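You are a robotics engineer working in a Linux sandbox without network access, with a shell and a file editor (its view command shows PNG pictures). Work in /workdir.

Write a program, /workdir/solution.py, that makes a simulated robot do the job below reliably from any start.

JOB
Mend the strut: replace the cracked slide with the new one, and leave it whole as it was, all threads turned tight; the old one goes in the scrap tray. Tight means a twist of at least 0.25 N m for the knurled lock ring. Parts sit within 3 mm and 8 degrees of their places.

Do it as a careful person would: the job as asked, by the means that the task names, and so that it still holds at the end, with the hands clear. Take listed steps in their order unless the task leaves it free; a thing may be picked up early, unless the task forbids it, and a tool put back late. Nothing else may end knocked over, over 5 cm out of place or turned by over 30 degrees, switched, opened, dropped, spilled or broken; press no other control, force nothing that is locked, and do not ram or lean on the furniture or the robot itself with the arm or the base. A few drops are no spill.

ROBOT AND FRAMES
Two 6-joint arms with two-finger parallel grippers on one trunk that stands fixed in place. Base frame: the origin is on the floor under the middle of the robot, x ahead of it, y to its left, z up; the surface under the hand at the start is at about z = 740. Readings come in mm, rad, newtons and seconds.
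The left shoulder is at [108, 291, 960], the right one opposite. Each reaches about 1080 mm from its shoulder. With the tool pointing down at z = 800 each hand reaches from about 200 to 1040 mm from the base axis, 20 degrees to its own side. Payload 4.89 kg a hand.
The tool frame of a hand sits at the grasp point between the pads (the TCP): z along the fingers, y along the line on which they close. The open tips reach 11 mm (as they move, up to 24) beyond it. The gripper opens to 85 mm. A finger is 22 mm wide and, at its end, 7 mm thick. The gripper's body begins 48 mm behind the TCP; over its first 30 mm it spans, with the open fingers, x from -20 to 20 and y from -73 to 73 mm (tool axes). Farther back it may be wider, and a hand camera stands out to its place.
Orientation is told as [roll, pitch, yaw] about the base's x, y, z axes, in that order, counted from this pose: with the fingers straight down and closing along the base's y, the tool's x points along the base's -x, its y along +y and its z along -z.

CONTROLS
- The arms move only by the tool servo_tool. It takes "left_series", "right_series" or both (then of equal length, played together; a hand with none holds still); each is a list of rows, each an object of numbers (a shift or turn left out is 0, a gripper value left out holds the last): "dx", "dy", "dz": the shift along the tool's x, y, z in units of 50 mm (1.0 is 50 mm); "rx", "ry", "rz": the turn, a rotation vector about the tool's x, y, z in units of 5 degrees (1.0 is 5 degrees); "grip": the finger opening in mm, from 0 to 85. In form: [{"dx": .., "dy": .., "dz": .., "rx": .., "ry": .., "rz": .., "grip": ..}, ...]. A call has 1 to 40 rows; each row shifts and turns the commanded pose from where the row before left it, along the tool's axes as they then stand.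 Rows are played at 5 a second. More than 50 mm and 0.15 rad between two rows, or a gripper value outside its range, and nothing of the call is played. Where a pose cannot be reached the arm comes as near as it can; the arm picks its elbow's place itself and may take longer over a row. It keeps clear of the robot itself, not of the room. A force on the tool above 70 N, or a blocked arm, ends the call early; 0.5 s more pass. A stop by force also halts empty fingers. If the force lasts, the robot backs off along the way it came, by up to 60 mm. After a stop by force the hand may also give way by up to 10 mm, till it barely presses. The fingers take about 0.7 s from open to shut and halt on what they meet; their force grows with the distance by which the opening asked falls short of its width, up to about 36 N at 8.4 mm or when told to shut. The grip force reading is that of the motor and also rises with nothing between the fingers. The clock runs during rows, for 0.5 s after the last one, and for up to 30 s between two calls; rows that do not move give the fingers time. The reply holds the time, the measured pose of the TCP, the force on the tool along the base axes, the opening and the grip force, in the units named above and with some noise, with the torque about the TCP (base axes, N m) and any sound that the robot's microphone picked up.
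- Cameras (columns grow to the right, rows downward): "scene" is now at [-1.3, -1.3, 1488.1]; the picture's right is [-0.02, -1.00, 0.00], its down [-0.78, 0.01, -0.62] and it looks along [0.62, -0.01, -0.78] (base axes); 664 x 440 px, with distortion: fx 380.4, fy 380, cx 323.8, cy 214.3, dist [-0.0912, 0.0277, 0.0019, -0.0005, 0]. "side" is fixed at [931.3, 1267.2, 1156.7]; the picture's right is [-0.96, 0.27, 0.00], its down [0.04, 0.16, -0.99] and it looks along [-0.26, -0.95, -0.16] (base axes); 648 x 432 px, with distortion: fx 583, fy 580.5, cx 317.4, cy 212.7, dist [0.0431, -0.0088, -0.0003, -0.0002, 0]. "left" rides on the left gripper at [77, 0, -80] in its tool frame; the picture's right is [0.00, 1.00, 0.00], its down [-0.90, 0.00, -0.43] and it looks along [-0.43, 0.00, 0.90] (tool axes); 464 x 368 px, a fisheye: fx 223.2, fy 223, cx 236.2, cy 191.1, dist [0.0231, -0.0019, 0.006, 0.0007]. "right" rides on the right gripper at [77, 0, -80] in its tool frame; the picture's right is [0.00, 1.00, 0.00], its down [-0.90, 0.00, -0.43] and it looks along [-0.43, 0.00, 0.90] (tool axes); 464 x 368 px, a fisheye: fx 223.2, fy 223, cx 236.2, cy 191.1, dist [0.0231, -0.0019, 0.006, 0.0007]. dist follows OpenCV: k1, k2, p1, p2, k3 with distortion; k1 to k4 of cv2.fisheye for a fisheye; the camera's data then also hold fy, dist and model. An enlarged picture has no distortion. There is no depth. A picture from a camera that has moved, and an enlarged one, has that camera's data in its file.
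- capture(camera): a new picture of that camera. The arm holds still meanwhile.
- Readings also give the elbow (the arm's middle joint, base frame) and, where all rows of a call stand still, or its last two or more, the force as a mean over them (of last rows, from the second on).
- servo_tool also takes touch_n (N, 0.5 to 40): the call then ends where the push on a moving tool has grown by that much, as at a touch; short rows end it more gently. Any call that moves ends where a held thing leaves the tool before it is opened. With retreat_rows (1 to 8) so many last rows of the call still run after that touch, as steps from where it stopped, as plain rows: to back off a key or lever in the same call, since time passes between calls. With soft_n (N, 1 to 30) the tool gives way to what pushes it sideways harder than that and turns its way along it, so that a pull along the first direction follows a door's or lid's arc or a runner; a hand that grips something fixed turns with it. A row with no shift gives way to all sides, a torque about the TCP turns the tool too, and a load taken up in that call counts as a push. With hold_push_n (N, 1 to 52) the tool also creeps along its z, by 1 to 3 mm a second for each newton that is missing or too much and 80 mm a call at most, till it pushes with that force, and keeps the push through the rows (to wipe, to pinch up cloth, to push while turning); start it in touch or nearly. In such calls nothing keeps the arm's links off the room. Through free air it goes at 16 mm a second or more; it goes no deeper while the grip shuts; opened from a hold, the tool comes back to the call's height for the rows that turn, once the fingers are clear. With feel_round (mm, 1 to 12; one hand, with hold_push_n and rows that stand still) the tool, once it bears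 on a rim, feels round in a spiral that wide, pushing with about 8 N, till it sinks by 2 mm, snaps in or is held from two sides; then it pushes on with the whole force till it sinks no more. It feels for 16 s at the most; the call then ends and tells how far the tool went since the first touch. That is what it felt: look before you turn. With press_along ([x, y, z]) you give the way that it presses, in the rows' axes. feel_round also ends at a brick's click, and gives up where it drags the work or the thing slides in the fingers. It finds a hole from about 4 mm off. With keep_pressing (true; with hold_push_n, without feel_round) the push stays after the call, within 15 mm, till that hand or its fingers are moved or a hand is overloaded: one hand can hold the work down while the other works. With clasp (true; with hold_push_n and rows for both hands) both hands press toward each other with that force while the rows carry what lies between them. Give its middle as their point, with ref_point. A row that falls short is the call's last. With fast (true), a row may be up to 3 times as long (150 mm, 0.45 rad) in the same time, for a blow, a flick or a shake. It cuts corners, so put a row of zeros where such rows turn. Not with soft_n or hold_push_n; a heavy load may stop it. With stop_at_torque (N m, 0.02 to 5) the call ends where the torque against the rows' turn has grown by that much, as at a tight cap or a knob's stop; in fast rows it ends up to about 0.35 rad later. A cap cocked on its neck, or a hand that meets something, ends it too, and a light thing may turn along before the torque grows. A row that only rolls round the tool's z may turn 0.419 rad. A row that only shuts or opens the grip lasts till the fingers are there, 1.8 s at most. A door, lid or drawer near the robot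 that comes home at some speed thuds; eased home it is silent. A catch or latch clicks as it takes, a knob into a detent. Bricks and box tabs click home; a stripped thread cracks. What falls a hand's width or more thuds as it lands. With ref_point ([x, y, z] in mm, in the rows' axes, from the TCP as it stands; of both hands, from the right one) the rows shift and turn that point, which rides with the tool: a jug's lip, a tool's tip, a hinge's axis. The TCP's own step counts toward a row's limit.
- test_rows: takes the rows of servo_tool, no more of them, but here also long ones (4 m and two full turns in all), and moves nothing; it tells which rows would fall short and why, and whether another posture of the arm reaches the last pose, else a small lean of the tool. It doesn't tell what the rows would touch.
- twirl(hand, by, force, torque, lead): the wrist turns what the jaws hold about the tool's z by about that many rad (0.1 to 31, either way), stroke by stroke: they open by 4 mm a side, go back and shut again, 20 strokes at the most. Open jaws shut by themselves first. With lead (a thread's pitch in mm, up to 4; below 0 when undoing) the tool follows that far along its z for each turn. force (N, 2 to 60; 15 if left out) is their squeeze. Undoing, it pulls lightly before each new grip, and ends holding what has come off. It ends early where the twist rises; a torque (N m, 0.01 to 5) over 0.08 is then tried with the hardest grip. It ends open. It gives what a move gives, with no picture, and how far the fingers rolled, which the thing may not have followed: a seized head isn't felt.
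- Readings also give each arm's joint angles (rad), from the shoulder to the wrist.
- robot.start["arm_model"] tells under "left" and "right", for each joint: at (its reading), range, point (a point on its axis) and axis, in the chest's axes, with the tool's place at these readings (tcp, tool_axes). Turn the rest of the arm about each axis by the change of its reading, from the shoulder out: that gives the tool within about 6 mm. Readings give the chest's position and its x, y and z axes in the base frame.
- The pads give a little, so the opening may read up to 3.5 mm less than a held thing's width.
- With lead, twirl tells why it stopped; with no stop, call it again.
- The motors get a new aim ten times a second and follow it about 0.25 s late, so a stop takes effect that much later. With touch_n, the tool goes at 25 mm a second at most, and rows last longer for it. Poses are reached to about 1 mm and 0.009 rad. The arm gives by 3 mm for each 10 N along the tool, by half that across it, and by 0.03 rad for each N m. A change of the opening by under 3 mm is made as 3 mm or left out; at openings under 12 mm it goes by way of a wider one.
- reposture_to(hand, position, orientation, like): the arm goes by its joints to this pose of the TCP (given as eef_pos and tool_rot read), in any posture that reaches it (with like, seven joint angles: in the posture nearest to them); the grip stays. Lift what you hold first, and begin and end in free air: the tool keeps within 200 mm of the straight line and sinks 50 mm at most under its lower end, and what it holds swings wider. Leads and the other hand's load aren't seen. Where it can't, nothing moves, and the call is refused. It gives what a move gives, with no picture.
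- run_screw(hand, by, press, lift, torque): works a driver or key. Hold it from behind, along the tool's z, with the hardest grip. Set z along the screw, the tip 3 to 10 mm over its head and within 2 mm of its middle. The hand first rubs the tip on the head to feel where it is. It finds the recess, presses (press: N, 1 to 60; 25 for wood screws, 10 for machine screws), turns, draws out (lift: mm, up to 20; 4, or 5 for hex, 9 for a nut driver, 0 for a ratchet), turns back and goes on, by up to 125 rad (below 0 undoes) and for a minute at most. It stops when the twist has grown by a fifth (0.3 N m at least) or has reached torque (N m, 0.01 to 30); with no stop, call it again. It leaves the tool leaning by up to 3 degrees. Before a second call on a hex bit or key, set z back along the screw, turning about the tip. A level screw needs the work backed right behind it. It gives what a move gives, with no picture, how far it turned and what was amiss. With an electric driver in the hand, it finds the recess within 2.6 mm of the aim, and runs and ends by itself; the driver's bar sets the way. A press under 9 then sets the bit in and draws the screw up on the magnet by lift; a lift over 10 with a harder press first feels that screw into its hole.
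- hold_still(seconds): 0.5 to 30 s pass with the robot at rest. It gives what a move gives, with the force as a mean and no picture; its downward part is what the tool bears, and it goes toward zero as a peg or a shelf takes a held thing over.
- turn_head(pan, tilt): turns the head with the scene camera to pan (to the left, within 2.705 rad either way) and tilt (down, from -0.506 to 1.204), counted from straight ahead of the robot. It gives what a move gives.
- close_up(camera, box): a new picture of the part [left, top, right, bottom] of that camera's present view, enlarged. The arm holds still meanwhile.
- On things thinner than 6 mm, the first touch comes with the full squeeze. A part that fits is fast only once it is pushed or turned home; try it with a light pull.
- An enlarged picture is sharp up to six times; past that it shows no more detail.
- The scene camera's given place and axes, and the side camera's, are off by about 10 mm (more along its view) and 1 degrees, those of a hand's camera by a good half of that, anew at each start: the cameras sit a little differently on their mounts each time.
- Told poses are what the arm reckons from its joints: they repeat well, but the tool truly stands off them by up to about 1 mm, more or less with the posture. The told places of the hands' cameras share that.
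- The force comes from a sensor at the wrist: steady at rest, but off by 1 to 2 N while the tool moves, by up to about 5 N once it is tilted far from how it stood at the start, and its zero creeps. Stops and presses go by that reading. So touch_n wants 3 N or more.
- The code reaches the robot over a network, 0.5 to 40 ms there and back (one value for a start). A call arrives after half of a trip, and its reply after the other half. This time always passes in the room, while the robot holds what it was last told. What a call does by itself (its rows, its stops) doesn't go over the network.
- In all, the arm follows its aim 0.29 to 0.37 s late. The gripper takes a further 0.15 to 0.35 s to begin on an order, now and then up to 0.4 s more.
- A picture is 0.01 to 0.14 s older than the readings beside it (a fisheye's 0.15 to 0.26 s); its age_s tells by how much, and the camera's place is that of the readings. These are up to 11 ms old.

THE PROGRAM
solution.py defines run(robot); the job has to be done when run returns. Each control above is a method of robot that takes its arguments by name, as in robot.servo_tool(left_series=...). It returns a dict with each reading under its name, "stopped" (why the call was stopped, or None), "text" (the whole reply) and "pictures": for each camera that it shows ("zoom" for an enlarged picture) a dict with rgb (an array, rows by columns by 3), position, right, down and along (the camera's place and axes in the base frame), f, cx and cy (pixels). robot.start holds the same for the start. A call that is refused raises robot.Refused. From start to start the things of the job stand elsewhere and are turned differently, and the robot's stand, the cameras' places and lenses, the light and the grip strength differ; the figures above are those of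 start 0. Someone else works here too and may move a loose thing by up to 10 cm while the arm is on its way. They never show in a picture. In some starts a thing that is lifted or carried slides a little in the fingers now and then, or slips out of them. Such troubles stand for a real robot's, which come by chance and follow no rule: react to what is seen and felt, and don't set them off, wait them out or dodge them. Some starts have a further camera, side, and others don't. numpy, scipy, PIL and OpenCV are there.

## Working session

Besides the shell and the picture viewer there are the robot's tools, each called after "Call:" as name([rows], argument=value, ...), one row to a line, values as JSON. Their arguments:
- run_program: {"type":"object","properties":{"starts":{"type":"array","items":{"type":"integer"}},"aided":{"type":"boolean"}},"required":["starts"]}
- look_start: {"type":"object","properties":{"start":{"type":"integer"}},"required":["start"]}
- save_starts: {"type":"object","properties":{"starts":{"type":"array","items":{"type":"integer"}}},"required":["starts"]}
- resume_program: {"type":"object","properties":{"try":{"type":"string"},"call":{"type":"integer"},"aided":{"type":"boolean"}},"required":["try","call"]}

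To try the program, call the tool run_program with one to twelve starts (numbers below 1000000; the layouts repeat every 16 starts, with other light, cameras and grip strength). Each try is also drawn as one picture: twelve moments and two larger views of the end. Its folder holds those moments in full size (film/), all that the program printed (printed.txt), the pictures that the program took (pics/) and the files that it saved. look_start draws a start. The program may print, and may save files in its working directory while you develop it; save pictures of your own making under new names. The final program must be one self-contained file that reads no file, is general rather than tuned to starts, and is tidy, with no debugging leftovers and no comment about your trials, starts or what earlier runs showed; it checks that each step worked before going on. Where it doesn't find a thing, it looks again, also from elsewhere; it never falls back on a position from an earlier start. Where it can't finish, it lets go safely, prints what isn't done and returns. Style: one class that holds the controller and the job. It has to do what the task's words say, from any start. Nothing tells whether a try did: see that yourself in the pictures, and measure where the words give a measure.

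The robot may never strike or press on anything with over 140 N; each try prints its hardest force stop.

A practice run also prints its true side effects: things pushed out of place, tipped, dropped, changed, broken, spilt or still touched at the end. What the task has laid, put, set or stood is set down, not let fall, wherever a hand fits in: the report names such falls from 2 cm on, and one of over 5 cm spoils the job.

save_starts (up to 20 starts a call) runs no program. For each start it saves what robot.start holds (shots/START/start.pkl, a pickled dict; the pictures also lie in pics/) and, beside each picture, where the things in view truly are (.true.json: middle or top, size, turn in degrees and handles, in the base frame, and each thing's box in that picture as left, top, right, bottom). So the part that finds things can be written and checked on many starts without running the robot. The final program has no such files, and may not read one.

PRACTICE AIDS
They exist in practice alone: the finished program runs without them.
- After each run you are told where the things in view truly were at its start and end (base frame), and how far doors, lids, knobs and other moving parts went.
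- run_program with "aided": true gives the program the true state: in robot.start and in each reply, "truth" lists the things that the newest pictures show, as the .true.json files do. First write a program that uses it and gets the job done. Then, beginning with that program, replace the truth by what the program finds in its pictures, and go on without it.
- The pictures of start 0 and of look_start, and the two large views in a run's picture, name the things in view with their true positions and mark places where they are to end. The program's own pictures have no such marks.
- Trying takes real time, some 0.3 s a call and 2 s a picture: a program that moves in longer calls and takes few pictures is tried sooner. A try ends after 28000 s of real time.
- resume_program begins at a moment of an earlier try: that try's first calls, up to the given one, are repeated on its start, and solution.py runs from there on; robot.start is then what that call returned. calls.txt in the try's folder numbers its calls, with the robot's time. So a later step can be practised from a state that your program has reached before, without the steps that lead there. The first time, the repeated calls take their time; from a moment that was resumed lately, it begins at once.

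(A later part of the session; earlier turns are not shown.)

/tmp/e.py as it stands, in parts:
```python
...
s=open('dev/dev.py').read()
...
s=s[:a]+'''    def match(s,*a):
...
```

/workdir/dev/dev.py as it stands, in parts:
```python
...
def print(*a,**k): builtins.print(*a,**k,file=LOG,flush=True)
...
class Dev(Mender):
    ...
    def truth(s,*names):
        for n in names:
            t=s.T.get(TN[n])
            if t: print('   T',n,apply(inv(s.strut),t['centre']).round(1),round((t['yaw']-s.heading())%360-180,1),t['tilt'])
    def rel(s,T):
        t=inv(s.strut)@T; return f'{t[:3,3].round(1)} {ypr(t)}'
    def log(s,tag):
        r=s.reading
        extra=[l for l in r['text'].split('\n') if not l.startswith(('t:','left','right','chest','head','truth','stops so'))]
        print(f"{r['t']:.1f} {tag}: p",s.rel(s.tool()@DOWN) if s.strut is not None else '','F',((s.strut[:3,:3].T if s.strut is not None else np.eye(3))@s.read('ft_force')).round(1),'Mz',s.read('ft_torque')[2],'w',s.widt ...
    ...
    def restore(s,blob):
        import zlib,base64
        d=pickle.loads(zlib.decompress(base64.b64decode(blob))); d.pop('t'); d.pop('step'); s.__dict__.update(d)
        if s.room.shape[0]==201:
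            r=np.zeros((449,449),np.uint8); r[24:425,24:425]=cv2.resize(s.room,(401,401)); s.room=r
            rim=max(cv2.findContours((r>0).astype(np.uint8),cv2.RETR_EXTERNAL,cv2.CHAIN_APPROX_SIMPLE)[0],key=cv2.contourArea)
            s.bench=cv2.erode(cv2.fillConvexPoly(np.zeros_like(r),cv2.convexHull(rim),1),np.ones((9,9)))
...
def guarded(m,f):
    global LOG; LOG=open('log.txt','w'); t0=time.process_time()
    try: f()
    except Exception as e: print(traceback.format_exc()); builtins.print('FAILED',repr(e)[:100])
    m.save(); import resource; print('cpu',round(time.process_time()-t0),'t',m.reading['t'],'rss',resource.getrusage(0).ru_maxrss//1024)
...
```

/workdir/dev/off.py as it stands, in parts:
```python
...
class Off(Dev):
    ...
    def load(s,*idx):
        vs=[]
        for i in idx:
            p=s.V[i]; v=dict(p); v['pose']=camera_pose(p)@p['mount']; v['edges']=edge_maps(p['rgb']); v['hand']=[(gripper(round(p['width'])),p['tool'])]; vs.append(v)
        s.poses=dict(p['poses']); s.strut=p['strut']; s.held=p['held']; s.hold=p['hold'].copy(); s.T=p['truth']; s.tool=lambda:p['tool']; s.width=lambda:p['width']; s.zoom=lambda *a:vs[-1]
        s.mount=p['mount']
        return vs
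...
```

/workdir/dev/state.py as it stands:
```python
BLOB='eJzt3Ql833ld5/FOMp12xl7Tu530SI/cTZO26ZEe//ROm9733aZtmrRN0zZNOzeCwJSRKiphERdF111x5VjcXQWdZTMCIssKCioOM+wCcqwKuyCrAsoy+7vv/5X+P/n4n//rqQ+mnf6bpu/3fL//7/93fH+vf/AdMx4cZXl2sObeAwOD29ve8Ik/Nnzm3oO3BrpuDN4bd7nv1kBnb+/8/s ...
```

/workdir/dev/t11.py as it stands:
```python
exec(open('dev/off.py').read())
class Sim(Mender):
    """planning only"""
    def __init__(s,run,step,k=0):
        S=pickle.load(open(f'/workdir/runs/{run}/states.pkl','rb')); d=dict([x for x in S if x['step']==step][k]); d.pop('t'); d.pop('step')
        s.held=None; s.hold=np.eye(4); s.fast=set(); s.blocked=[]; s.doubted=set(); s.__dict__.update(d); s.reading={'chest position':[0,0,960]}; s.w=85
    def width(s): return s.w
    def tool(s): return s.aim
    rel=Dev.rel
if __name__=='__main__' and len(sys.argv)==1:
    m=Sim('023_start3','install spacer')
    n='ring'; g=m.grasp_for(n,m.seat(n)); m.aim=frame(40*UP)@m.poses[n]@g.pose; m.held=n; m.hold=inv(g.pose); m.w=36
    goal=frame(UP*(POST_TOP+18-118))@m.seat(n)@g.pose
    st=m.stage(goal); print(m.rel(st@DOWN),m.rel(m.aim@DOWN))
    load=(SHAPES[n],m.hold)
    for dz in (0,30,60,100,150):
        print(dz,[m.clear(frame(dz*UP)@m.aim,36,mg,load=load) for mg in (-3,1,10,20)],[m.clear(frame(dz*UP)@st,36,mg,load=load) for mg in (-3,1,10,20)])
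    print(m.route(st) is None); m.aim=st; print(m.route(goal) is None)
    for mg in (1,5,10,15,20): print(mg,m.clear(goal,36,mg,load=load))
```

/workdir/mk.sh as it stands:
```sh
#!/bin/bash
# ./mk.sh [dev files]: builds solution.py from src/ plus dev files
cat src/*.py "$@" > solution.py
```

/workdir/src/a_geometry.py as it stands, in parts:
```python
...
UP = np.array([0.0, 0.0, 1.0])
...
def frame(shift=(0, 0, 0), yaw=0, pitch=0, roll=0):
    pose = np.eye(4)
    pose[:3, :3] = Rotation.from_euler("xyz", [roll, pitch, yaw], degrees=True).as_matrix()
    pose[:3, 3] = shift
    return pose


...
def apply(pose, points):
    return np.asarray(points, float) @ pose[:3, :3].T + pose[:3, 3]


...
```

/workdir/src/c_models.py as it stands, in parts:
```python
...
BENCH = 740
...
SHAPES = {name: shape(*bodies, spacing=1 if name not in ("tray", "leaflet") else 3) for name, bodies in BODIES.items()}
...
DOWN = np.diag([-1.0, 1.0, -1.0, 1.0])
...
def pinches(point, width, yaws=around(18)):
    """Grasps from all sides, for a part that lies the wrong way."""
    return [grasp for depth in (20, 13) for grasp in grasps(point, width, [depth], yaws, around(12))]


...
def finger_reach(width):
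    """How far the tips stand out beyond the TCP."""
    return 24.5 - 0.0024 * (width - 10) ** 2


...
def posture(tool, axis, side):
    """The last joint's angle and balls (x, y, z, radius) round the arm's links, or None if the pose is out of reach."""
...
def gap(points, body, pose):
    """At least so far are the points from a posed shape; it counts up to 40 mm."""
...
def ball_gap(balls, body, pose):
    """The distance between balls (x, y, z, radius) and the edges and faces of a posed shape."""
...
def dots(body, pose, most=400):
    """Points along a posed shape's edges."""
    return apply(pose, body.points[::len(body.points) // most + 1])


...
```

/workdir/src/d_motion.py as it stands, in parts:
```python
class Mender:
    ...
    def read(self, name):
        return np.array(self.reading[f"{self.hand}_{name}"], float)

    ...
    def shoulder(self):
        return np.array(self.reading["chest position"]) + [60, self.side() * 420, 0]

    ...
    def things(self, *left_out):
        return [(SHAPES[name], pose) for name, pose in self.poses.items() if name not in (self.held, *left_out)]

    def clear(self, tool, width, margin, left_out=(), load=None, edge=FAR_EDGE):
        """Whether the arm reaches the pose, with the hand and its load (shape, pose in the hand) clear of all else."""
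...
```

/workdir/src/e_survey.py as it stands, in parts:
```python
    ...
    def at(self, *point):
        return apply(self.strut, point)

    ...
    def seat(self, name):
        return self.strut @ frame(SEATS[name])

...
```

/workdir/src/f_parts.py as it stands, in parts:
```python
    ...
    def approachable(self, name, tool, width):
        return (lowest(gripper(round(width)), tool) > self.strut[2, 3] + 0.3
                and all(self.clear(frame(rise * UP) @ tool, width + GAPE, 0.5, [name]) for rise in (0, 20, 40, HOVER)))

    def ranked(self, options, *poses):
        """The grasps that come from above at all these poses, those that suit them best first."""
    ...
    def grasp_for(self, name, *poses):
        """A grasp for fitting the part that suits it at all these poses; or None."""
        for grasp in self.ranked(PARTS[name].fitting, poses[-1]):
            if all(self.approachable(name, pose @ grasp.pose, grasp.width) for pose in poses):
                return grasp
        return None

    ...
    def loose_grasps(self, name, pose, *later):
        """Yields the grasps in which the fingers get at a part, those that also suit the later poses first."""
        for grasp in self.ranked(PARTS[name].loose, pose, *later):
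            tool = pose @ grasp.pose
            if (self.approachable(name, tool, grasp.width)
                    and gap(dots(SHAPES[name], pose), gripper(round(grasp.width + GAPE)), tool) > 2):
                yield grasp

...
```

```bash
cd /workdir; cut -c1-160 runs/044_start40/log.txt | tail -n +81 | grep -v "sight\|ease f3" | head -30; cat > dev/t22.py <<'E'
import sys
exec(open('/workdir/dev/off.py').read())
for run in sys.argv[1:]:
    m=Off(run); out=[]; last=None
    for v in m.V:
        t=v['truth'].get('brace pin')
        if t and v['strut'] is not None:
            p=apply(inv(m.V[-1]['strut']),t['centre']).round(0)
            k=(v['tag'],p[1]) 
            if abs(p[0]-30)<5 and abs(p[2]-68)<5 and p[1]<25 and k!=last: out.append(f"{v['tag'][:1]}.{v['tag'].split(' ')[-1]}:{p[1]-10.7:.0f}"); last=k
    print(run,' '.join(out))
E
python3 dev/t22.py 044_start40 043_start40 043_start3{6,7,8,9} 043_start4{1,2,3,4,5,6}
```

```text
    seated pin 0.69 [29.7 -0.5 68.1] [ 0.2 -0.1 -3.6] err [ 0.9 -0.2 -0.3] 0 tilt 94
== 1208s install spacer
    loose spacer 0.68 [-91.8 100.    0.3] [-0.   0.7 -0.3] err [ 1.6 -0.5 -0.7] 0 tilt 0
    post spacer 0.68 [-0.2  0.1 82.1] [-0.   0.3 -0. ] err [ 1.1 -0.2 -1.7] 0 tilt 2
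== 1246s install collar
    loose collar 0.71 [119.8 152.2   0.8] [-0.  -0.1  0.3] err [ 0.6 -0.2 -0.2] 0 tilt 0
    inhand collar [0.59 0.73] [ 1.3  0.   0.1 -0.  -4.5 -0.1]
1274.2   ease f8 short 8.9: p [  2.6   0.3 186.4] [-0.   4.8  0.2] F [-2.3  0.8  1.5] Mz 0.02 w 30.5 
1284.0   ease f5 short 5.2: p [  2.   -0.2 130.7] [-0.   4.6  0.5] F [-4.5  2.4  1.1] Mz 0.01 w 30.5 
    post collar 0.70 [  0.1  -0.3 104.1] [-0.6  0.1  0.1] err [ 1.  -0.6 -0.7] -1 tilt 0
== 1289s install ring
    loose ring 0.53 [ 41.  151.2   0.8] [ 0.   0.1 -0.1] err [ 1.2 -0.2 -0.2] 108 tilt 0
    post ring 0.58 [ -0.1   0.1 122.8] [0. 0. 0.] err [ 1.1 -0.2  0. ] 108 tilt 0
1403.4   play stopped in row 11 (right hand): the torque grew by the amount asked; the commanded pose is now the measured on: p [ -0.8   0.6 146.8] [74.7 -0.2  
    twirl True the twist at the wrist rose to the torque asked for
    post ring 0.58 [ -0.1   0.  118. ] [0.  0.1 0. ] err [ 1.1 -0.3 -0.8] 121 tilt 0
== 1428s install cap
    loose cap 0.73 [-61.9 159.5   0.4] [-0.7 -0.1  0. ] err [ 1.2 -0.  -0.6] -1 tilt 0
    post cap 0.73 [  0.3  -0.  140.4] [-0.5  0.1 -0.1] err [ 1.6 -0.3 -1.4] -0 tilt 0
1471.6   ease f4 short 2.1: p [  0.4  -0.1 220.3] [-0.   0.1 -0. ] F [-1.   0.5  0.8] Mz 0.0 w 0.0 
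1476.5   play None: p [  0.1   0.5 219. ] [-0.  -0.1 -0.2] F [-6.3  0.2 31.3] Mz 0.02 w 0.0 heard: snap
1479.6   play fell short: p [ -0.1   0.2 252.4] [-0.   0.1 -0.1] F [-0.8  0.7  0.2] Mz 0.01 w 0.0 
    post cap 0.79 [ -0.1   0.  140.2] [-0.2  0.  -0.1] err [ 1.1 -0.2 -0.6] -0 tilt 0
    post collar 0.68 [  0.1   0.  104. ] [-0.6  0.1  0.1] err [ 1.  -0.2 -0.8] -1 tilt 0
    loose pin 0.56 [30.  -0.7 68.2] [ 1.2 -0.6 -4.1] err [ 1.  -0.4 -1.4] 0 tilt 94
    seated pin 0.55 [29.9 -0.8 68. ] [ 0.  -0.  -4.1] err [ 1.1 -0.4 -1.6] -1 tilt 94
    loose old slide 0.73 [-251.7  -91.2    4.2] [-0.2  0.5  0.3] err [ 0.5 -1.  -0.7] -0 tilt 0
cpu 32 t 1509.0 rss 198
044_start40 i.ring:-2 i.ring:5 i.cap:5 r.cap:5 r.ring:5 r.collar:5 r.spacer:5 i.pin:5 i.pin:-1 i.spacer:-1 i.collar:-1 i.ring:-1 i.cap:-1
043_start40 .:0 r.cap:0 r.ring:0 r.collar:0 r.spacer:0 r.pin:0 i.pin:-2 i.spacer:-2 i.collar:-2 i.ring:-2
043_start36 .:0 r.cap:0 r.ring:0 r.collar:0 r.spacer:0 r.pin:0 i.pin:-2 i.spacer:-2 i.collar:-2 i.ring:-2 i.cap:-2
043_start37 .:0 r.cap:0 r.ring:0 r.collar:0 r.spacer:0 r.pin:0 i.pin:-1 i.spacer:-1 i.spacer:0 i.collar:0 i.collar:-1 i.ring:-1 i.cap:-1
043_start38 .:-1 r.cap:-1 r.ring:-1 r.ring:-2 r.collar:-2 r.collar:-1 r.spacer:-1 r.pin:-1 i.pin:-3 i.spacer:-3 i.collar:-3 i.ring:-3 i.cap:-3
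043_start39 .:-1 r.cap:-1 r.ring:-1 r.ring:0 r.collar:0 r.collar:-1 r.spacer:-1 r.pin:-1 i.pin:-2 i.spacer:-2 i.collar:-2 i.ring:-2 i.cap:-2
043_start41 .:-1 r.cap:-1 r.ring:-1 r.collar:-1 r.collar:0 r.spacer:0 r.pin:0 i.pin:-2 i.spacer:-2 i.collar:-2 i.ring:-2 i.ring:-3 i.cap:-3
043_start42 .:-1 r.cap:-1 r.ring:-1 r.collar:-1 r.spacer:-1 r.pin:-1 i.pin:-2 i.spacer:-2 i.collar:-2 i.ring:-2 i.cap:-2
043_start43 .:-2 r.cap:-2 r.ring:-2 r.collar:-2 r.spacer:-2 r.pin:-2 i.pin:-3 i.spacer:-3 i.collar:-3 i.ring:-3 i.cap:-3
043_start44 .:0 r.cap:0 r.ring:0 r.collar:0 r.spacer:0 r.pin:0 i.pin:-1 i.spacer:-1 i.spacer:-2 i.collar:-2 i.ring:-2 i.cap:-2
043_start45 .:-1 r.cap:-1 r.ring:-1 r.collar:-1 r.spacer:-1 r.pin:-1 i.pin:-3 i.spacer:-3 i.collar:-3 i.ring:-3 i.cap:-3
043_start46 .:0 r.cap:0 r.ring:0 r.collar:0 r.spacer:0 r.pin:0 i.pin:-1 i.spacer:-1 i.collar:-1 i.ring:-1 i.cap:-1
```

```bash
cd /workdir; cat > dev/t23.py <<'E'
import sys
exec(open('/workdir/dev/off.py').read())
m=Off(sys.argv[1])
for i,v in enumerate(m.V[:24]):
    t=v['truth'].get('brace pin'); s=v['strut']
    print(i,v['tag'],v['held'],t and apply(inv(s),t['centre']).round(1), (inv(s)@v['tool'])[:3,3].round(), v['width'], [ (k,v['truth'][k]['yaw']) for k in ('new slide','brace tube','strap collar') if k in v['truth']])
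E
python3 dev/t23.py 044_start40; sed -n 308,345p runs/044_start40/calls.txt | cut -c1-100 | tr '\n' ';'
```

```text
0 install ring None [28.8  9.4 68.8] [-98. -31.  99.] 52.9 [('new slide', 178.0), ('brace tube', -180.0), ('strap collar', -180.0)]
1 install ring None [28.8  9.4 68.8] [-98.  29.  84.] 52.9 [('new slide', 178.0), ('brace tube', -180.0), ('strap collar', -180.0)]
2 install ring ring [28.8  9.4 68.8] [ -0.  -0. 207.] 36.5 [('new slide', 178.0), ('brace tube', -180.0), ('strap collar', -180.0)]
3 install ring None [28.8  9.4 68.8] [  0.  -0. 203.] 50.5 [('new slide', 178.0), ('brace tube', -180.0), ('strap collar', -180.0)]
4 install ring None [28.8  9.4 68.8] [ -0. -60. 217.] 50.5 [('new slide', 178.0), ('brace tube', -180.0), ('strap collar', -180.0)]
5 install ring None [28.8  9.4 68.8] [-59.  17. 213.] 50.5 [('new slide', 178.0), ('brace tube', -180.0), ('strap collar', -180.0)]
6 install ring None [28.8  9.4 68.8] [  1.  17. 198.] 50.5 [('new slide', 178.0), ('brace tube', -180.0), ('strap collar', -180.0)]
7 install ring ring [27.8 16.4 67.8] [ 40. 140.  71.] 38.1 [('new slide', 179.0), ('brace tube', -180.0), ('strap collar', -176.0)]
8 install ring None [27.8 16.4 67.8] [100. 170. 105.] 52.1 [('new slide', 179.0), ('brace tube', -180.0), ('strap collar', -176.0)]
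9 install ring None [27.8 16.4 67.8] [ 40. 170.  91.] 52.1 [('new slide', 179.0), ('brace tube', -180.0), ('strap collar', -176.0)]
10 install ring ring [27.8 16.4 67.8] [ 40. 164.  61.] 38.1 [('new slide', 179.0), ('brace tube', -180.0), ('strap collar', -176.0)]
11 install ring None [27.8 16.4 67.8] [40. 91. 99.] 52.1 [('new slide', 179.0), ('brace tube', -180.0), ('strap collar', -176.0)]
12 install ring None [27.8 16.4 67.8] [ 40. 152.  85.] 52.1 [('new slide', 179.0), ('brace tube', -180.0), ('strap collar', -176.0)]
13 install ring ring [27.8 16.4 67.8] [  0.  -0. 206.] 36.5 [('new slide', 179.0), ('brace tube', -180.0), ('strap collar', -176.0)]
14 install ring None [27.8 16.4 67.8] [ -0.  -1. 208.] 50.5 [('new slide', 179.0), ('brace tube', -180.0), ('strap collar', -176.0)]
15 install ring None [27.8 16.4 67.8] [ -0. -60. 223.] 50.5 [('new slide', 179.0), ('brace tube', -180.0), ('strap collar', -176.0)]
16 install ring None [27.8 16.4 67.8] [  0.   0. 206.] 68.3 [('new slide', 179.0), ('brace tube', -180.0), ('strap collar', -176.0)]
17 install ring None [27.8 16.4 67.8] [ -5. -60. 222.] 68.3 [('new slide', 179.0), ('brace tube', -180.0), ('strap collar', -176.0)]
18 install cap None [27.8 16.4 67.8] [-61. 100. 101.] 44.3 [('new slide', 179.0), ('brace tube', -180.0), ('strap collar', -176.0)]
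19 install cap None [27.8 16.4 67.8] [-62. 160.  86.] 44.3 [('new slide', 179.0), ('brace tube', -180.0), ('strap collar', -176.0)]
20 install cap cap [27.8 16.4 67.8] [  0.  -0. 208.] 30.5 [('new slide', 179.0), ('brace tube', -180.0), ('strap collar', -176.0)]
21 install cap None [27.8 16.4 67.8] [  1.  -0. 228.] 45.1 [('new slide', 179.0), ('brace tube', -180.0), ('strap collar', -176.0)]
22 install cap None [27.8 16.4 67.8] [  1. -61. 244.] 45.1 [('new slide', 179.0), ('brace tube', -180.0), ('strap collar', -176.0)]
23 install cap None [27.8 16.4 67.8] [  0.  -0. 252.] 44.0 [('new slide', 179.0), ('brace tube', -180.0), ('strap collar', -176.0)]
308 568.6 s servo_tool;309 569.9 s servo_tool;310 572.4 s servo_tool;311 572.4 s close_up;312 574.1 s servo_tool;313 574.2 s close_up;314 575.4 s servo_tool;315 577.6 s servo_tool;316 578.7 s servo_tool;317 580.1 s servo_tool;318 582.0 s servo_tool;319 583.5 s servo_tool;320 585.9 s servo_tool;321 586.0 s close_up;322 588.0 s servo_tool;323 591.1 s servo_tool;324 592.9 s servo_tool;325 595.9 s servo_tool;326 597.2 s servo_tool;327 599.2 s servo_tool;328 599.2 s close_up;329 601.0 s servo_tool;330 601.0 s close_up;331 602.4 s servo_tool;332 606.9 s servo_tool;333 606.9 s close_up;334 608.6 s servo_tool;335 608.6 s close_up;336 610.0 s servo_tool;337 612.2 s servo_tool;338 613.3 s servo_tool;339 615.1 s servo_tool;340 618.5 s servo_tool;341 620.9 s servo_tool;342 625.0 s servo_tool;343 625.0 s close_up;344 626.4 s servo_tool;345 628.3 s servo_tool;
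```

```bash
cd /workdir; cat > dev/x11.py <<'E'
class Spy(Dev):
    on=False
    def play(s,poses,grip=None,rest=2,**k):
        if not s.on: return super().play(poses,grip,rest,**k)
        poses=list(poses); r=None
        for i in range(0,max(len(poses),1),4):
            r=super().play(poses[i:i+4],grip,rest,**k)
            for c in ('scene',s.hand): s.robot.capture(camera=c)
            s.log('  spy'); s.truth('pin','collar')
            if r: break
        return r
    def turn_over(s):
        s.on=True; super().turn_over(); raise KeyError
def run(robot):
    m=Spy(robot); m.restore(BLOB); m.threaded=False; guarded(m,m.mend)
E
./mk.sh dev/dev.py dev/state.py dev/x11.py
```

```text
(no output)
```

Call:
resume_program(try="043_start40", call=308, aided=true)

```text
start 40: the program ran to its end; ended at 651 s after 118 calls; force stops 0; side effects: none; picture: runs/045_start40/film.png
truly, at the start (base frame, mm): new slide middle [1052.0, -302.0, 755.0], turned 21.0 degrees; brace tube middle [854.0, -345.0, 808.0], turned -180.0 degrees; brace pin middle [760.0, -334.0, 808.0], turned -180.0 degrees; spacer sleeve middle [730.0, -345.0, 833.0], turned -180.0 degrees; strap collar middle [720.0, -345.0, 851.0], turned -180.0 degrees; knurled lock ring middle [730.0, -345.0, 866.0], turned -180.0 degrees; eye cap middle [730.0, -345.0, 907.0], turned -180.0 degrees; cracked slide middle [744.0, -345.0, 807.0], turned -180.0 degrees; scrap tray top [493.0, -437.0, 744.0], turned -140.0 degrees; scrap tray middle [493.0, -437.0, 755.0], turned -140.0 degrees; set screw box middle [440.0, -620.0, 762.0], turned 177.0 degrees
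truly, at the end (base frame, mm): new slide middle [743.0, -346.0, 807.0], turned 178.0 degrees; brace tube middle [854.0, -346.0, 808.0], turned -180.0 degrees; brace pin middle [760.0, -335.0, 808.0], turned -179.0 degrees; spacer sleeve middle [731.0, -345.0, 833.0], turned -176.0 degrees; strap collar middle [720.0, -345.0, 851.0], turned -176.0 degrees; knurled lock ring middle [771.0, -193.0, 758.0], turned 180.0 degrees; eye cap middle [668.0, -186.0, 767.0], turned 180.0 degrees; cracked slide middle [493.0, -436.0, 759.0], turned 180.0 degrees; scrap tray top [493.0, -437.0, 744.0], turned -140.0 degrees; scrap tray middle [493.0, -437.0, 755.0], turned -140.0 degrees; strut leaflet middle [849.0, -595.0, 873.0], turned -179.0 degrees
FAILED KeyError()
```

```bash
cd /workdir; grep -A2 spy runs/045_start40/log.txt | grep -v '^--' | paste - - - | sed 's/  */ /g' | cut -c1-200
```

```text
602.4 spy: p [ 1.1 -60. 216.9] [-0. 0.1 0.1] F [-0.1 0.7 0.8] Mz 0.05 w 50.5 	 T pin [28.8 9.4 68.8] -0.0 94	 T collar [-11.2 0.3 111.8] -0.0 0
604.4 spy: p [-14.3 -40.9 217.7] [-21.9 -5.6 -13.8] F [ 0.4 -0. 0.9] Mz 0.03 w 50.5 	 T pin [28.8 9.4 68.8] -0.0 94	 T collar [-11.2 0.3 111.8] -0.0 0
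606.3 spy: p [-29.5 -21.8 217.4] [-40.7 -20.5 -22.3] F [ 1.1 -0.2 0.7] Mz -0.04 w 50.5 	 T pin [28.8 9.4 68.8] -0.0 94	 T collar [-11.2 0.3 111.8] -0.0 0
608.2 spy: p [-44.7 -2.8 217.5] [-59.6 -40.9 -21.1] F [ 1.1 -0.7 1.1] Mz -0.07 w 50.5 	 T pin [28.8 9.4 68.8] -0.0 94	 T collar [-11.2 0.3 111.8] -0.0 0
610.1 spy: p [-59.4 17. 217.2] [-89.2 -60. -1. ] F [ 1.1 -0.4 0.8] Mz -0.1 w 50.5 	 T pin [28.8 9.4 68.8] -0.0 94	 T collar [-11.2 0.3 111.8] -0.0 0
611.4 spy: p [-59.4 16.8 213. ] [-89.2 -60. -1. ] F [ 1.2 -0.4 -0. ] Mz -0.12 w 50.5 	 T pin [28.8 9.4 68.8] -0.0 94	 T collar [-11.2 0.3 111.8] -0.0 0
613.2 spy: p [ 0.5 16.3 197.6] [-90.3 -59.8 0.2] F [ 1.4 -0.5 0.9] Mz -0.15 w 50.5 	 T pin [28.8 9.4 68.8] -0.0 94	 T collar [-11.2 0.3 111.8] -0.0 0
614.6 spy: p [ 0.3 16.3 173.5] [-90.4 -59.9 0.1] F [ 1.5 -0.8 0.8] Mz -0.12 w 50.5 	 T pin [28.8 9.4 68.8] -0.0 94	 T collar [-11.2 0.3 111.8] -0.0 0
616.3 spy: p [ 0.4 16.2 156.3] [-90.4 -59.9 0.1] F [ 1.2 -0.4 0.7] Mz -0.11 w 50.5 	 T pin [28.8 9.4 68.8] -0.0 94	 T collar [-11.2 0.3 111.8] -0.0 0
618.0 spy: p [ 0.2 17. 138.9] [-90.4 -59.9 0.1] F [ 1. -0.2 0.5] Mz -0.08 w 50.5 	 T pin [28.8 9.4 68.8] -0.0 94	 T collar [-11.2 0.3 111.8] -0.0 0
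619.0 spy: p [ 0.2 17. 138.9] [-90.4 -59.9 0.1] F [ 1. -0.4 0.6] Mz -0.08 w 50.5 	 T pin [28.8 9.4 68.8] -0.0 94	 T collar [-11.2 0.3 111.8] -0.0 0
621.0 spy: p [ -0.1 17. 138.8] [-89.9 -59.6 -0.5] F [ 1.2 -0.8 0.5] Mz -0.1 w 38.1 	 T pin [28.8 10.4 68.8] 1.0 94	 T collar [-11.2 0.3 111.8] 4.0 0
622.7 spy: p [ 0. 17. 157.] [-89.8 -59.6 -0.6] F [ 1.2 -0.5 -0.5] Mz -0.12 w 38.1 	 T pin [28.8 10.4 68.8] 1.0 94	 T collar [-11.2 0.3 111.8] 4.0 0
624.4 spy: p [ -0.2 17. 176.3] [-89.9 -59.6 -0.5] F [ 0.9 -0.5 -0.5] Mz -0.08 w 38.1 	 T pin [28.8 10.4 68.8] 1.0 94	 T collar [-11.2 0.3 111.8] 4.0 0
626.1 spy: p [ 0.1 16.9 195.5] [-89.9 -59.6 -0.5] F [ 1.1 0.1 -0.7] Mz -0.1 w 38.1 	 T pin [28.8 10.4 68.8] 1.0 94	 T collar [-11.2 0.3 111.8] 4.0 0
627.1 spy: p [ 0. 16.8 200.3] [-89.9 -59.6 -0.5] F [ 1.1 -0.6 -0.4] Mz -0.1 w 38.1 	 T pin [28.8 10.4 68.8] 1.0 94	 T collar [-11.2 0.3 111.8] 4.0 0
629.1 spy: p [-16.3 80.1 131.5] [-89.9 -59.6 -0.5] F [ 0.8 -0.3 -0.1] Mz -0.07 w 38.1 	 T pin [28.8 10.4 68.8] 1.0 94	 T collar [-11.2 0.3 111.8] 4.0 0
630.6 spy: p [-16.2 79.7 62.6] [-89.9 -59.6 -0.5] F [ 0.9 -0.8 -0.2] Mz -0.07 w 38.1 	 T pin [28.8 10.4 68.8] 1.0 94	 T collar [-11.2 0.3 111.8] 4.0 0
632.6 spy: p [-4.2 92.3 70.8] [-90.2 -40.7 -0.3] F [ 0.3 -0.4 -0.2] Mz 0.0 w 38.1 	 T pin [28.8 10.4 68.8] 1.0 94	 T collar [-11.2 0.3 111.8] 4.0 0
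634.5 spy: p [ 11.7 109.8 70.4] [-90.1 -15.1 -0. ] F [-0.2 0.3 -0.5] Mz 0.03 w 38.1 	 T pin [28.8 10.4 68.8] 1.0 94	 T collar [-11.2 0.3 111.8] 4.0 0
636.4 spy: p [ 28.1 126.9 70.6] [-90.1 10.5 -0. ] F [-1. 0.4 -0.1] Mz 0.01 w 38.1 	 T pin [28.8 10.4 68.8] 1.0 94	 T collar [-11.2 0.3 111.8] 4.0 0
638.1 spy: p [ 39.8 139.1 69.8] [-90.5 30. -0.3] F [-1.4 0.4 -0.8] Mz -0.08 w 38.1 	 T pin [28.8 10.4 68.8] 1.0 94	 T collar [-11.2 0.3 111.8] 4.0 0
639.6 spy: p [ 39.6 140.3 65.4] [-89.7 30.4 0.1] F [-1.2 0.5 -0.6] Mz -0.04 w 38.1 	 T pin [28.8 10.4 68.8] 1.0 94	 T collar [-11.2 0.3 111.8] 4.0 0
641.3 spy: p [ 39.7 140.4 46.3] [-89.8 30.4 0.1] F [-1. 0.8 0.1] Mz -0.05 w 38.1 	 T pin [28.8 10.4 68.8] 1.0 94	 T collar [-11.2 0.3 111.8] 4.0 0
642.4 spy: p [ 39.8 140.5 41.9] [-90.1 30.5 -0.4] F [-0.6 0.8 -0.1] Mz 0.01 w 38.1 	 T pin [28.8 10.4 68.8] 1.0 94	 T collar [-11.2 0.3 111.8] 4.0 0
644.1 spy: p [ 39.4 139.4 38.2] [-90.1 30.5 -0.4] F [-1. 0.7 -0.2] Mz -0.02 w 38.1 	 T pin [28.8 10.4 68.8] 1.0 94	 T collar [-11.2 0.3 111.8] 4.0 0
645.8 spy: p [ 39.4 139.9 36.2] [-90.1 30.5 -0.4] F [-0.8 0.7 0.5] Mz 0.0 w 38.1 stopped in row 5 (right hand): the force on the tool changed by as muc	 T pin [28.8 10.4 68.8] 1.0 94	 T collar [-11.2 
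646.9 spy: p [ 39.4 139.9 36.2] [-90.1 30.5 -0.4] F [-0.8 0.3 0.5] Mz -0.02 w 38.1 	 T pin [28.8 10.4 68.8] 1.0 94	 T collar [-11.2 0.3 111.8] 4.0 0
648.2 spy: p [ 39.4 139.9 36.2] [-90.1 30.5 -0.4] F [-0.8 0.5 0. ] Mz -0.01 w 52.1 	 T pin [28.8 10.4 68.8] 1.0 94	 T collar [-11.2 0.3 111.8] 4.0 0
650.1 spy: p [ 39.3 140. 83.8] [-90.1 30.5 -0.4] F [-0.9 0.5 0.1] Mz -0.03 w 52.1 	 T pin [28.8 10.4 68.8] 1.0 94	 T collar [-11.2 0.3 111.8] 4.0 0
651.4 spy: p [ 39.5 139.8 96.1] [-90.1 30.5 -0.4] F [-0.8 0.6 -0.2] Mz -0.05 w 52.1 	 T pin [28.8 10.4 68.8] 1.0 94	 T collar [-11.2 0.3 111.8] 4.0 0
```

```bash
cd /workdir; cat > dev/t24.py <<'E'
import sys; sys.argv.append('x')
exec(open('/workdir/dev/t11.py').read())
from multiprocessing import Pool
def job(run):
    m=Sim(run,'install new slide'); n='new slide'; P0=m.poses[n]; q0=apply(inv(m.strut)@P0,(0,0,0)); out=[f'{run} slide {m.rel(P0)} leaflet {m.rel(m.poses["leaflet"])}']
    for v in range(int(q0[1])+100,int(q0[1])-101,-20):
        row=''
        for u in range(int(q0[0])-100,int(q0[0])+101,20):
            top=m.at(u,v,30)
            if np.hypot(u-q0[0],v-q0[1])>105: row+='    '; continue
            outward=np.degrees(np.arctan2(*(top-m.shoulder())[1::-1])); got=None; reach=False
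            for lean in range(0,85,6):
                for yaw in sorted(range(-90,91,10),key=abs):
                    for spin in (0,):
                        tool=frame(top,outward+yaw,-lean)@frame(yaw=spin)@DOWN@frame((0,0,-finger_reach(0)))
                        if m.posture(tool) is not None: reach=True
                        if m.clear(tool,0,1.5,[n]): got=lean; break
                    if got is not None: break
                if got is not None: break
            row+=f'{got:4d}' if got is not None else ('   x' if reach else '   R')
        out.append(f'{v:5d} '+row)
    return '\n'.join(out)
if __name__=='__main__':
    for r in Pool(2).imap(job,['039_start1','037_start3','039_start8','039_start13','039_start4','039_start7']): print(r)
E
time python3 dev/t24.py; python3 - <<'E'
import pickle
d=pickle.load(open('/workdir/shots/1/start.pkl','rb')); 
for j in d['arm_model']['right']['joints'] if isinstance(d['arm_model']['right'],dict) and 'joints' in d['arm_model']['right'] else [d['arm_model']['right']]: print(j)
E
```

```text
039_start1 slide [345.9   1.5  -0. ] [154.9  -0.3   0.1] leaflet [  48.5 -105.5    0.2] [-9.1  0.1  0. ]
  101                   24  30  30                
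   81           12  18  18  24  30  36  48        
   61        6  12  12  18  24  30  36  48   x    
   41        6  12  12  18  24  30  36  48   x    
   21    x   6   6  12  18  24  30  42   x   x   R
    1    x   0   6  12  18  24  30  36   x   x   R
  -19    x   0   6  12  18  18  30  42   x   x   x
  -39        0   6  12  12  18  42   x   x   x    
  -59        0   6  12  18  24   x   x   x   x    
  -79            6  12  18  24   x   x   x        
  -99                   24   x   x                
037_start3 slide [431.6 -64.2  -1.1] [-171.4    0.    -0.2] leaflet [  85.  -137.9    0.3] [ 4.4  0.  -0.1]
   36                   18  24  30                
   16            6  12  18  24  30  36  42        
   -4        6   6  12  18  24  30  36  42   x    
  -24        6   6  12  18  24  30  36  42   x    
  -44    0   6   6  12  18  24  30  36  42   x   R
  -64    0   6   6  12  18  24  30  36  48   x   R
  -84    0   6   6  12  18  24  30  36   x   x   R
 -104        6  12  12  18  30  36  42   x   x    
 -124       12  12  18  24  30  42   x   x   x    
 -144           18  24  30  36  42   x   x        
 -164                   30  48   x                
039_start8 slide [334.5  47.7  -0.6] [-159.    -0.1   -0.2] leaflet [ 116.7 -155.3    0.5] [ 0.5  0.1 -0. ]
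  147                   24  30  36                
  127           12  18  24  30  36  42   x        
  107        6  12  18  24  30  36  42   x   R    
   87        6  12  18  24  24  30  42  48   R    
   67    6   6  12  18  18  24  30  36  48   R   R
   47    0   6  12  18  18  24  30  36  48   R   R
   27    x  30  12  12  18  24  30  42   x   R   R
    7        x  12  12  18  24  30  36   x   x    
  -13        x  12  12  18  24  30  48   x   x    
  -33           12  12  18  24  30   x   x        
  -53                   18  24  30                
039_start13 slide [322.9  51.9  -0.5] [-70.4   0.3  -0.2] leaflet [  60.9 -114.     0.6] [12.7  0.   0. ]
  151                   30  36  42                
  131           18  24  30  36  42   x   R        
  111       12  18  18  24  30  36  48   R   R    
   91       12  12  18  24  30  36  42   x   R    
   71    6  12  12  18  24  30  36  42   x   R   R
   51    6   6  12  18  24  30  36  42   x   R   R
   31   42  36  36  18  18  24  36  42   x   R   R
   11        x   x  18  18  24  36  48   x   R    
   -9        x   x  12  18  24  42   x   x   x    
  -29            x  12  18  24   x   x   x        
  -49                   18  24   x                
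039_start4 slide [452.9  97.7   0.5] [-69.3   0.5  -0.1] leaflet [  -3.8 -119.7    0.7] [ 2.6  0.  -0. ]
  197                   36  42   x                
  177           18  24  30  36   x   R   R        
  157       18  18  24  30  36  42   R   R   R    
  137       12  18  24  30  36  42   x   R   R    
  117    6  12  18  24  30  36  42   x   R   R   R
   97    6  12  18  24  24  30  42  48   R   R   R
   77    6  12  18  18  24  30  36  48   R   R   R
   57       12  18  18  24  30  36  48   R   R    
   37       12  12  18  24  30  36  42   R   R    
   17           12  18  24  30  36  48   x        
   -3                   24  30  36                
039_start7 slide [427.5  25.   -0.2] [-48.2   0.5  -0.1] leaflet [  87.7 -112.2    0.1] [ 6.8  0.  -0. ]
  125                    0   6  12                
  105            0   0   6   6  12  18  18        
   85        0   0   6   6  12  12  18  24  30    
   65        0   6   6  12  12  18  24  24  30    
   45    0   6   6  12  12  18  18  24  30  36  42
   25    0   6  12  12  18  18  24  30  30  36  48
    5    6   6  12  18  18  24  24  30  36  42   x
  -15       12  18  18  24  24  30  36  42  48    
  -35       18  18  24  24  30  36  42  48   R    
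  -55           24  24  30  36  42  48   x        
  -75                   36  42  48                
{'at': [-0.31206, -0.33249, 0.0, 1.92894, 1.59715, 1.57289, -0.31381], 'range': [[-2.96706, 2.96706], [-1.65806, 1.95477], [0.0, 0.0], [0.03491, 2.86234], [-1.15192, 4.76475], [-2.96706, 2.96706], [-3.05433, 3.05433]], 'point': [[60.0, -420.0, 0.0], [102.4, -288.7, 0.0], [102.4, -288.7, 0.0], [-69.9, -370.7, 401.7], [303.0, -491.0, 391.7], [342.0, -370.2, 391.7], [437.2, -401.1, 291.8]], 'axis': [[0.0, 0.0, 1.0], [0.307, 0.9517, 0.0], [0.0, 0.0, 0.0], [0.307, 0.9517, 0.0], [-0.307, -0.9517, 0.0], [-0.9517, 0.307, -0.0008], [0.0001, -0.0023, -1.0]], 'slides': [False, False, False, False, False, False, False], 'tcp': [437.2, -401.4, 149.7], 'tool_axes': [[-1.0, -0.0018, -0.0001], [-0.0018, 1.0, -0.0023], [0.0001, -0.0023, -1.0]]}
real	0m8.399s
user	0m14.280s
sys	0m0.090s
```

```bash
cd /workdir; cut -c1-170 runs/043_start17/log.txt | sed -n '1,4p;/install new slide/,$p' | head -50; for f in runs/0{3[7-9],4}*/log.txt; do grep -H -A8 "NOT THERE" $f | grep -m2 "HUNT" | cut -c1-120; done
```

```text
    loose new slide 0.71 [345.4   1.3   0.5] [155.   -0.3   0. ] err [-0.2  0.7  0.1] 0 tilt 0
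    loose new slide 0.43 [345.6   1.4   0.5] [161.6  -0.1  -0.4] err [-0.7 -0.8  0. ] 7 tilt 0
    loose new slide 0.21 [334.9 -11.   17.7] [144.9  11.6  88.8] err [-0.8  2.6 -0.1] -10 tilt 0
    loose new slide 0.19 [328.5  31.7  16.4] [-28.3   9.6  89.1] err [ 0.1  5.7 -1.1] 177 tilt 0
== 375s install new slide
    loose new slide 0.37 [345.9   1.2   0.4] [155.1   0.1  -0. ] err [-70.8 -40.5   0. ] 2 tilt 0
    NOT THERE new slide
    loose new slide 0.72 [417.2  41.9  -0.4] [153.   0.  -0.] err [ 0.8  0.7 -0.8] -0 tilt 0
    loose new slide 0.44 [417.5  42.1  -0.7] [159.7  -0.3  -0.5] err [ 0.4 -0.8 -1. ] 7 tilt 0
    loose new slide 0.18 [408.4  31.6  13.8] [144.6  10.5  91. ] err [ 1.9  4.2 -4.3] -8 tilt 0
    loose new slide 0.15 [409.8  73.7  15.7] [-35.6   9.4  92.4] err [ 7.7  6.2 -2.5] 171 tilt 0
    loose new slide 0.15 [425.6  56.1  13.2] [144.7  10.6 -88.7] err [ 1.6  4.3 -4.4] -8 tilt 0
    loose new slide 0.17 [384.9  47.7  17.2] [-29.6   8.7 -89.6] err [-0.1  6.6 -0.2] 177 tilt 0
    HUNT new slide [417.2  41.9  -0.4] [153.   0.  -0.] err [ 0.8  0.7 -0.8] -0 tilt 0
    rearrange new slide
new slide: the new slide lies where the fingers can't take it
408.4   RECOVER held None: p [338.2   4.8 128.5] [-87.3   8.8  35. ] F [1.7 0.2 0.3] Mz 0.01 w 33.7 
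== 419s install new slide
    rearrange new slide
new slide: the new slide lies where the fingers can't take it
419.4   RECOVER held None: p [338.    4.7 187.9] [-87.3   8.7  35. ] F [ 1.8  0.2 -0.2] Mz 0.0 w 47.5 
== 427s install new slide
    rearrange new slide
new slide: the new slide lies where the fingers can't take it
426.6   RECOVER held None: p [337.9   4.7 229.9] [-87.3   8.7  35. ] F [ 1.1  0.  -0. ] Mz 0.01 w 61.7 
== 434s install new slide
    rearrange new slide
new slide: the new slide lies where the fingers can't take it
433.6   RECOVER held None: p [338.    4.7 229.8] [-87.3   8.7  35. ] F [1.3 0.  0.1] Mz 0.0 w 76.6 
== 441s install new slide
    rearrange new slide
new slide: the new slide lies where the fingers can't take it
440.6   RECOVER held None: p [338.    4.7 229.8] [-87.3   8.7  35. ] F [ 1.2 -0.1 -0. ] Mz 0.01 w 85.1 
== 447s install new slide
    rearrange new slide
new slide: the new slide lies where the fingers can't take it
447.2   RECOVER held None: p [338.    4.7 229.8] [-87.3   8.7  35. ] F [ 1.4  0.  -0.2] Mz 0.02 w 85.1 
== 454s install new slide
    rearrange new slide
new slide: the new slide lies where the fingers can't take it
453.6   RECOVER held None: p [338.    4.7 229.8] [-87.3   8.7  35. ] F [ 1.3 -0.1  0.2] Mz 0.02 w 85.1 
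== 460s install new slide
    rearrange new slide
new slide: the new slide lies where the fingers can't take it
460.1   RECOVER held None: p [338.    4.7 229.8] [-87.3   8.7  35. ] F [ 1.  -0.2 -0. ] Mz 0.02 w 85.1 
Traceback (most recent call last):
  File "solution.py", line 1854, in guarded
    try: f()
         ~^^
  File "solution.py", line 1720, in work
runs/043_start17/log.txt-    HUNT new slide [417.2  41.9  -0.4] [153.   0.  -0.] err [ 0.8  0.7 -0.8] -0 tilt 0
runs/043_start38/log.txt-    HUNT new slide [257.7 108.2  -0.6] [ 1.6 -0.   0.1] err [ 0.7  1.5 -0.4] 1 tilt 0
runs/043_start43/log.txt-    HUNT collar [195.8 140.5   1. ] [2.  0.8 0.1] err [-0.1  1.6  1.3] -0 tilt 0
runs/043_start45/log.txt-    HUNT spacer [-110.7  162.5    0.7] [0.  0.1 0.2] err [-0.2  1.  -0.1] 0 tilt 0
```

```bash
cd /workdir; nproc; cat > dev/t25.py <<'E'
# which means get at a displaced slide
import sys; sys.argv.append('x')
exec(open('/workdir/dev/t11.py').read())
from multiprocessing import Pool
RUNS=['039_start1','037_start3','039_start4','039_start5','039_start8','039_start13','039_start7']
FORK=pinches((36,0,20),19.2,(0,180))
def job(run):
    m=Sim(run,'install new slide'); n='new slide'; P0=m.poses[n]; rng=np.random.default_rng(1); res=[]
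    for k in range(30):
        while True:
            a=rng.uniform(0,6.28); P=frame(rng.uniform(40,100)*np.array([np.cos(a),np.sin(a),0]))@P0@frame(yaw=rng.uniform(-5,5))
            q=apply(inv(m.strut)@P,(13,0,0))
            if min(gap(dots(SHAPES[n],frame(2*UP)@P),*t) for t in m.things(n))>8 and q[0]<505 and q[1]<195: break
        m.poses[n]=P
        def tipsok(top,leans):
            outward=np.degrees(np.arctan2(*(top-m.shoulder())[1::-1])); by=frame(yaw=outward)[:3,0]*-25
            return any(all(m.clear(frame(s)@frame(top,outward+yaw,-lean)@DOWN@frame((0,0,-finger_reach(0))),0,1.5,[n]) for s in (0*UP,30*UP,by)) for lean in leans for yaw in range(-60,61,10))
        if m.grasp_for(n,P,m.seat(n)): r='fit'
        elif any(m.loose_grasps(n,P)): r='loose'
        else:
            r=''
            if any(m.approachable(n,P@g.pose,g.width) for g in m.ranked(FORK,P)): r+='F'
            top=apply(P,(0,0,30)); back=(m.shoulder()-top)*[1,1,0]; back/=norm(back)
            if tipsok(top,range(24,60,8)): r+='D'
            elif tipsok(top,range(24,70,3)): r+='d'
            if tipsok(top+14*back,range(24,70,4)): r+='r'
            if tipsok(apply(P,(38,0,30)),range(24,70,4)): r+='f'
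        res.append(r or '-')
    return run,dict(Counter(res))
if __name__=='__main__':
    for r in Pool(2).imap(job,RUNS): print(r)
E
time python3 dev/t25.py
```

```text
2
('039_start1', {'Ff': 3, 'fit': 12, 'f': 3, '-': 2, 'loose': 4, 'rf': 1, 'Drf': 2, 'F': 2, 'Frf': 1})
('037_start3', {'loose': 8, 'rf': 5, 'f': 4, 'fit': 10, 'Drf': 2, '-': 1})
('039_start4', {'loose': 22, 'Dr': 2, 'Drf': 4, 'r': 2})
('039_start5', {'loose': 28, 'Dr': 2})
('039_start8', {'fit': 15, 'f': 5, 'loose': 4, 'Ff': 1, 'rf': 2, 'FDrf': 2, 'Frf': 1})
('039_start13', {'-': 12, 'r': 2, 'loose': 7, 'dr': 1, 'Dr': 3, 'Df': 3, 'Drf': 2})
('039_start7', {'loose': 30})
real	0m14.909s
user	0m27.002s
sys	0m0.129s
```

```bash
cd /workdir; cat > dev/t26.py <<'E'
import sys; sys.argv.append('x')
exec(open('/workdir/dev/t11.py').read().replace("dev/off.py","/workdir/dev/off.py"))
from multiprocessing import Pool
RUNS=['039_start1','037_start3','039_start4','039_start8','039_start13']
def why(m,tool,w):
    arm=m.posture(tool)
    if arm is None: return 'R'
    if (arm[1][:,2]-arm[1][:,3]).min()<BENCH+10: return 'bench'
    r=[]
    for n,P in m.poses.items():
        if n!='new slide':
            g=ball_gap(arm[1],SHAPES[n],P)
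            if g<7.5 if n=='leaflet' else g<1.5:
                k=min(range(len(arm[1])),key=lambda i:ball_gap(arm[1][i:i+1],SHAPES[n],P)); r.append((n,k,round(g)))
    return r
def job(run):
    m=Sim(run,'install new slide'); n='new slide'; P0=m.poses[n]; rng=np.random.default_rng(1); res=[]
    for k in range(30):
        while True:
            a=rng.uniform(0,6.28); P=frame(rng.uniform(40,100)*np.array([np.cos(a),np.sin(a),0]))@P0@frame(yaw=rng.uniform(-5,5))
            q=apply(inv(m.strut)@P,(13,0,0))
            if min(gap(dots(SHAPES[n],frame(2*UP)@P),*t) for t in m.things(n))>8 and q[0]<505 and q[1]<195: break
        m.poses[n]=P
        if m.grasp_for(n,P,m.seat(n)) or any(m.loose_grasps(n,P)): continue
        top=apply(P,(0,0,30)); outward=np.degrees(np.arctan2(*(top-m.shoulder())[1::-1])); B=[]
        for lean in range(24,70,3):
            for yaw in range(-60,61,5):
                w=why(m,frame(top,outward+yaw,-lean)@DOWN@frame((0,0,-finger_reach(0))),0)
                if isinstance(w,list): B.append((min([x[2] for x in w],default=99),lean,yaw,w))
        res.append(f'{q[:2].round()} {round(norm((top-m.shoulder())[:2]))} {max(B) if B else None}')
    return run+'\n  '+'\n  '.join(res)
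if __name__=='__main__':
    for r in Pool(2).imap(job,RUNS): print(r)
E
time python3 dev/t26.py
```

```text
039_start1
  [390. -12.] 1043 (5, 45, -30, [('leaflet', 1, 5)])
  [418.  22.] 1077 (-26, 51, -10, [('leaflet', 1, -26)])
  [415. -13.] 1067 (-22, 51, -20, [('leaflet', 1, -22)])
  [404.  25.] 1064 (-3, 51, -20, [('leaflet', 1, -3)])
  [406.  36.] 1070 (-8, 51, -15, [('leaflet', 1, -8)])
  [387.  78.] 1062 (99, 51, -10, [])
  [394. -64.] 1037 (-9, 51, -35, [('leaflet', 1, -9)])
  [382.  -4.] 1036 (99, 51, -35, [])
  [386. -33.] 1034 (4, 45, -35, [('leaflet', 1, 4)])
  [413.  18.] 1072 (-17, 51, -15, [('leaflet', 1, -17)])
  [377. -76.] 1019 (1, 51, -40, [('stand', 38, 1), ('leaflet', 1, 2)])
  [390.   9.] 1047 (99, 51, -30, [])
  [396.  55.] 1064 (99, 51, -20, [])
  [386. -51.] 1032 (1, 51, -35, [('leaflet', 1, 1)])
037_start3
  [474. -85.] 1058 (99, 48, -25, [])
  [ 449. -123.] 1035 (99, 48, -35, [])
  [503. -51.] 1085 None
  [500. -86.] 1084 None
  [488. -48.] 1071 (1, 48, -15, [('stand', 26, 1)])
  [491. -37.] 1073 (0, 48, -10, [('stand', 26, 0), ('leaflet', 19, 4)])
  [ 478. -137.] 1066 (-39, 51, -20, [('stand', 26, -11), ('leaflet', 19, -39)])
  [467. -77.] 1050 (99, 48, -25, [])
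  [ 470. -107.] 1055 (-2, 48, -25, [('leaflet', 19, -2)])
  [498. -55.] 1081 (-27, 51, -5, [('stand', 26, -15), ('leaflet', 19, -27)])
  [ 462. -149.] 1051 (-17, 48, -30, [('leaflet', 19, -17)])
  [ 440. -105.] 1025 (99, 51, -40, [])
039_start4
  [488.  29.] 1059 (99, 51, -10, [])
  [474. 128.] 1061 (99, 51, 15, [])
  [475. 162.] 1070 (99, 51, 20, [])
  [501.   3.] 1070 (99, 51, -15, [])
  [459. 171.] 1058 (99, 51, 30, [])
  [479.  48.] 1053 (99, 51, -5, [])
  [489. 139.] 1079 (-4, 51, 10, [('stand', 19, -4)])
  [497. 119.] 1083 None
039_start8
  [406.  58.] 1097 None
  [403.  23.] 1090 None
  [392.  61.] 1083 None
  [395.  72.] 1088 None
  [376. 114.] 1075 (99, 51, 15, [])
  [382. -28.] 1065 (1, 42, 5, [('stand', 38, 1), ('leaflet', 19, 1)])
  [402.  54.] 1092 None
  [365. -40.] 1048 (99, 36, 5, [])
  [378.  45.] 1067 (99, 51, -10, [])
  [384.  91.] 1079 (99, 51, 10, [])
  [375. -16.] 1058 (1, 48, -25, [('stand', 38, 1)])
039_start13
  [383.  21.] 1069 (-3, 48, -15, [('stand', 38, -3), ('leaflet', 19, 6)])
  [357. -17.] 1037 (99, 51, -35, [])
  [411.  54.] 1104 None
  [408.  19.] 1094 None
  [341. -36.] 1017 (99, 48, -40, [])
  [397.  57.] 1091 None
  [401.  70.] 1096 None
  [381. 111.] 1089 None
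  [340. -10.] 1021 (99, 51, -30, [])
  [387. -31.] 1064 (-24, 48, -20, [('stand', 38, -24), ('leaflet', 19, -15)])
  [310. -49.] 986 (99, 45, -45, [])
  [345. 116.] 1055 (99, 48, 5, [])
  [375.  28.] 1063 (99, 51, -20, [])
  [379.  -1.] 1061 (-10, 48, -20, [('stand', 39, -10), ('leaflet', 19, 7)])
  [408.  52.] 1099 None
  [371. -43.] 1046 (-20, 36, -15, [('stand', 38, -20), ('leaflet', 19, -17)])
  [349.   2.] 1032 (99, 51, -25, [])
  [359.  93.] 1063 (99, 48, 0, [])
  [309.  -8.] 991 (99, 45, -30, [])
  [383.  42.] 1074 (6, 48, -10, [('leaflet', 19, 6)])
  [388.  88.] 1090 None
  [315. -39.] 992 (99, 45, -45, [])
  [380. -18.] 1059 (-14, 51, -25, [('stand', 39, -14), ('leaflet', 19, 5)])
real	0m21.572s
user	0m31.261s
sys	0m0.104s
```

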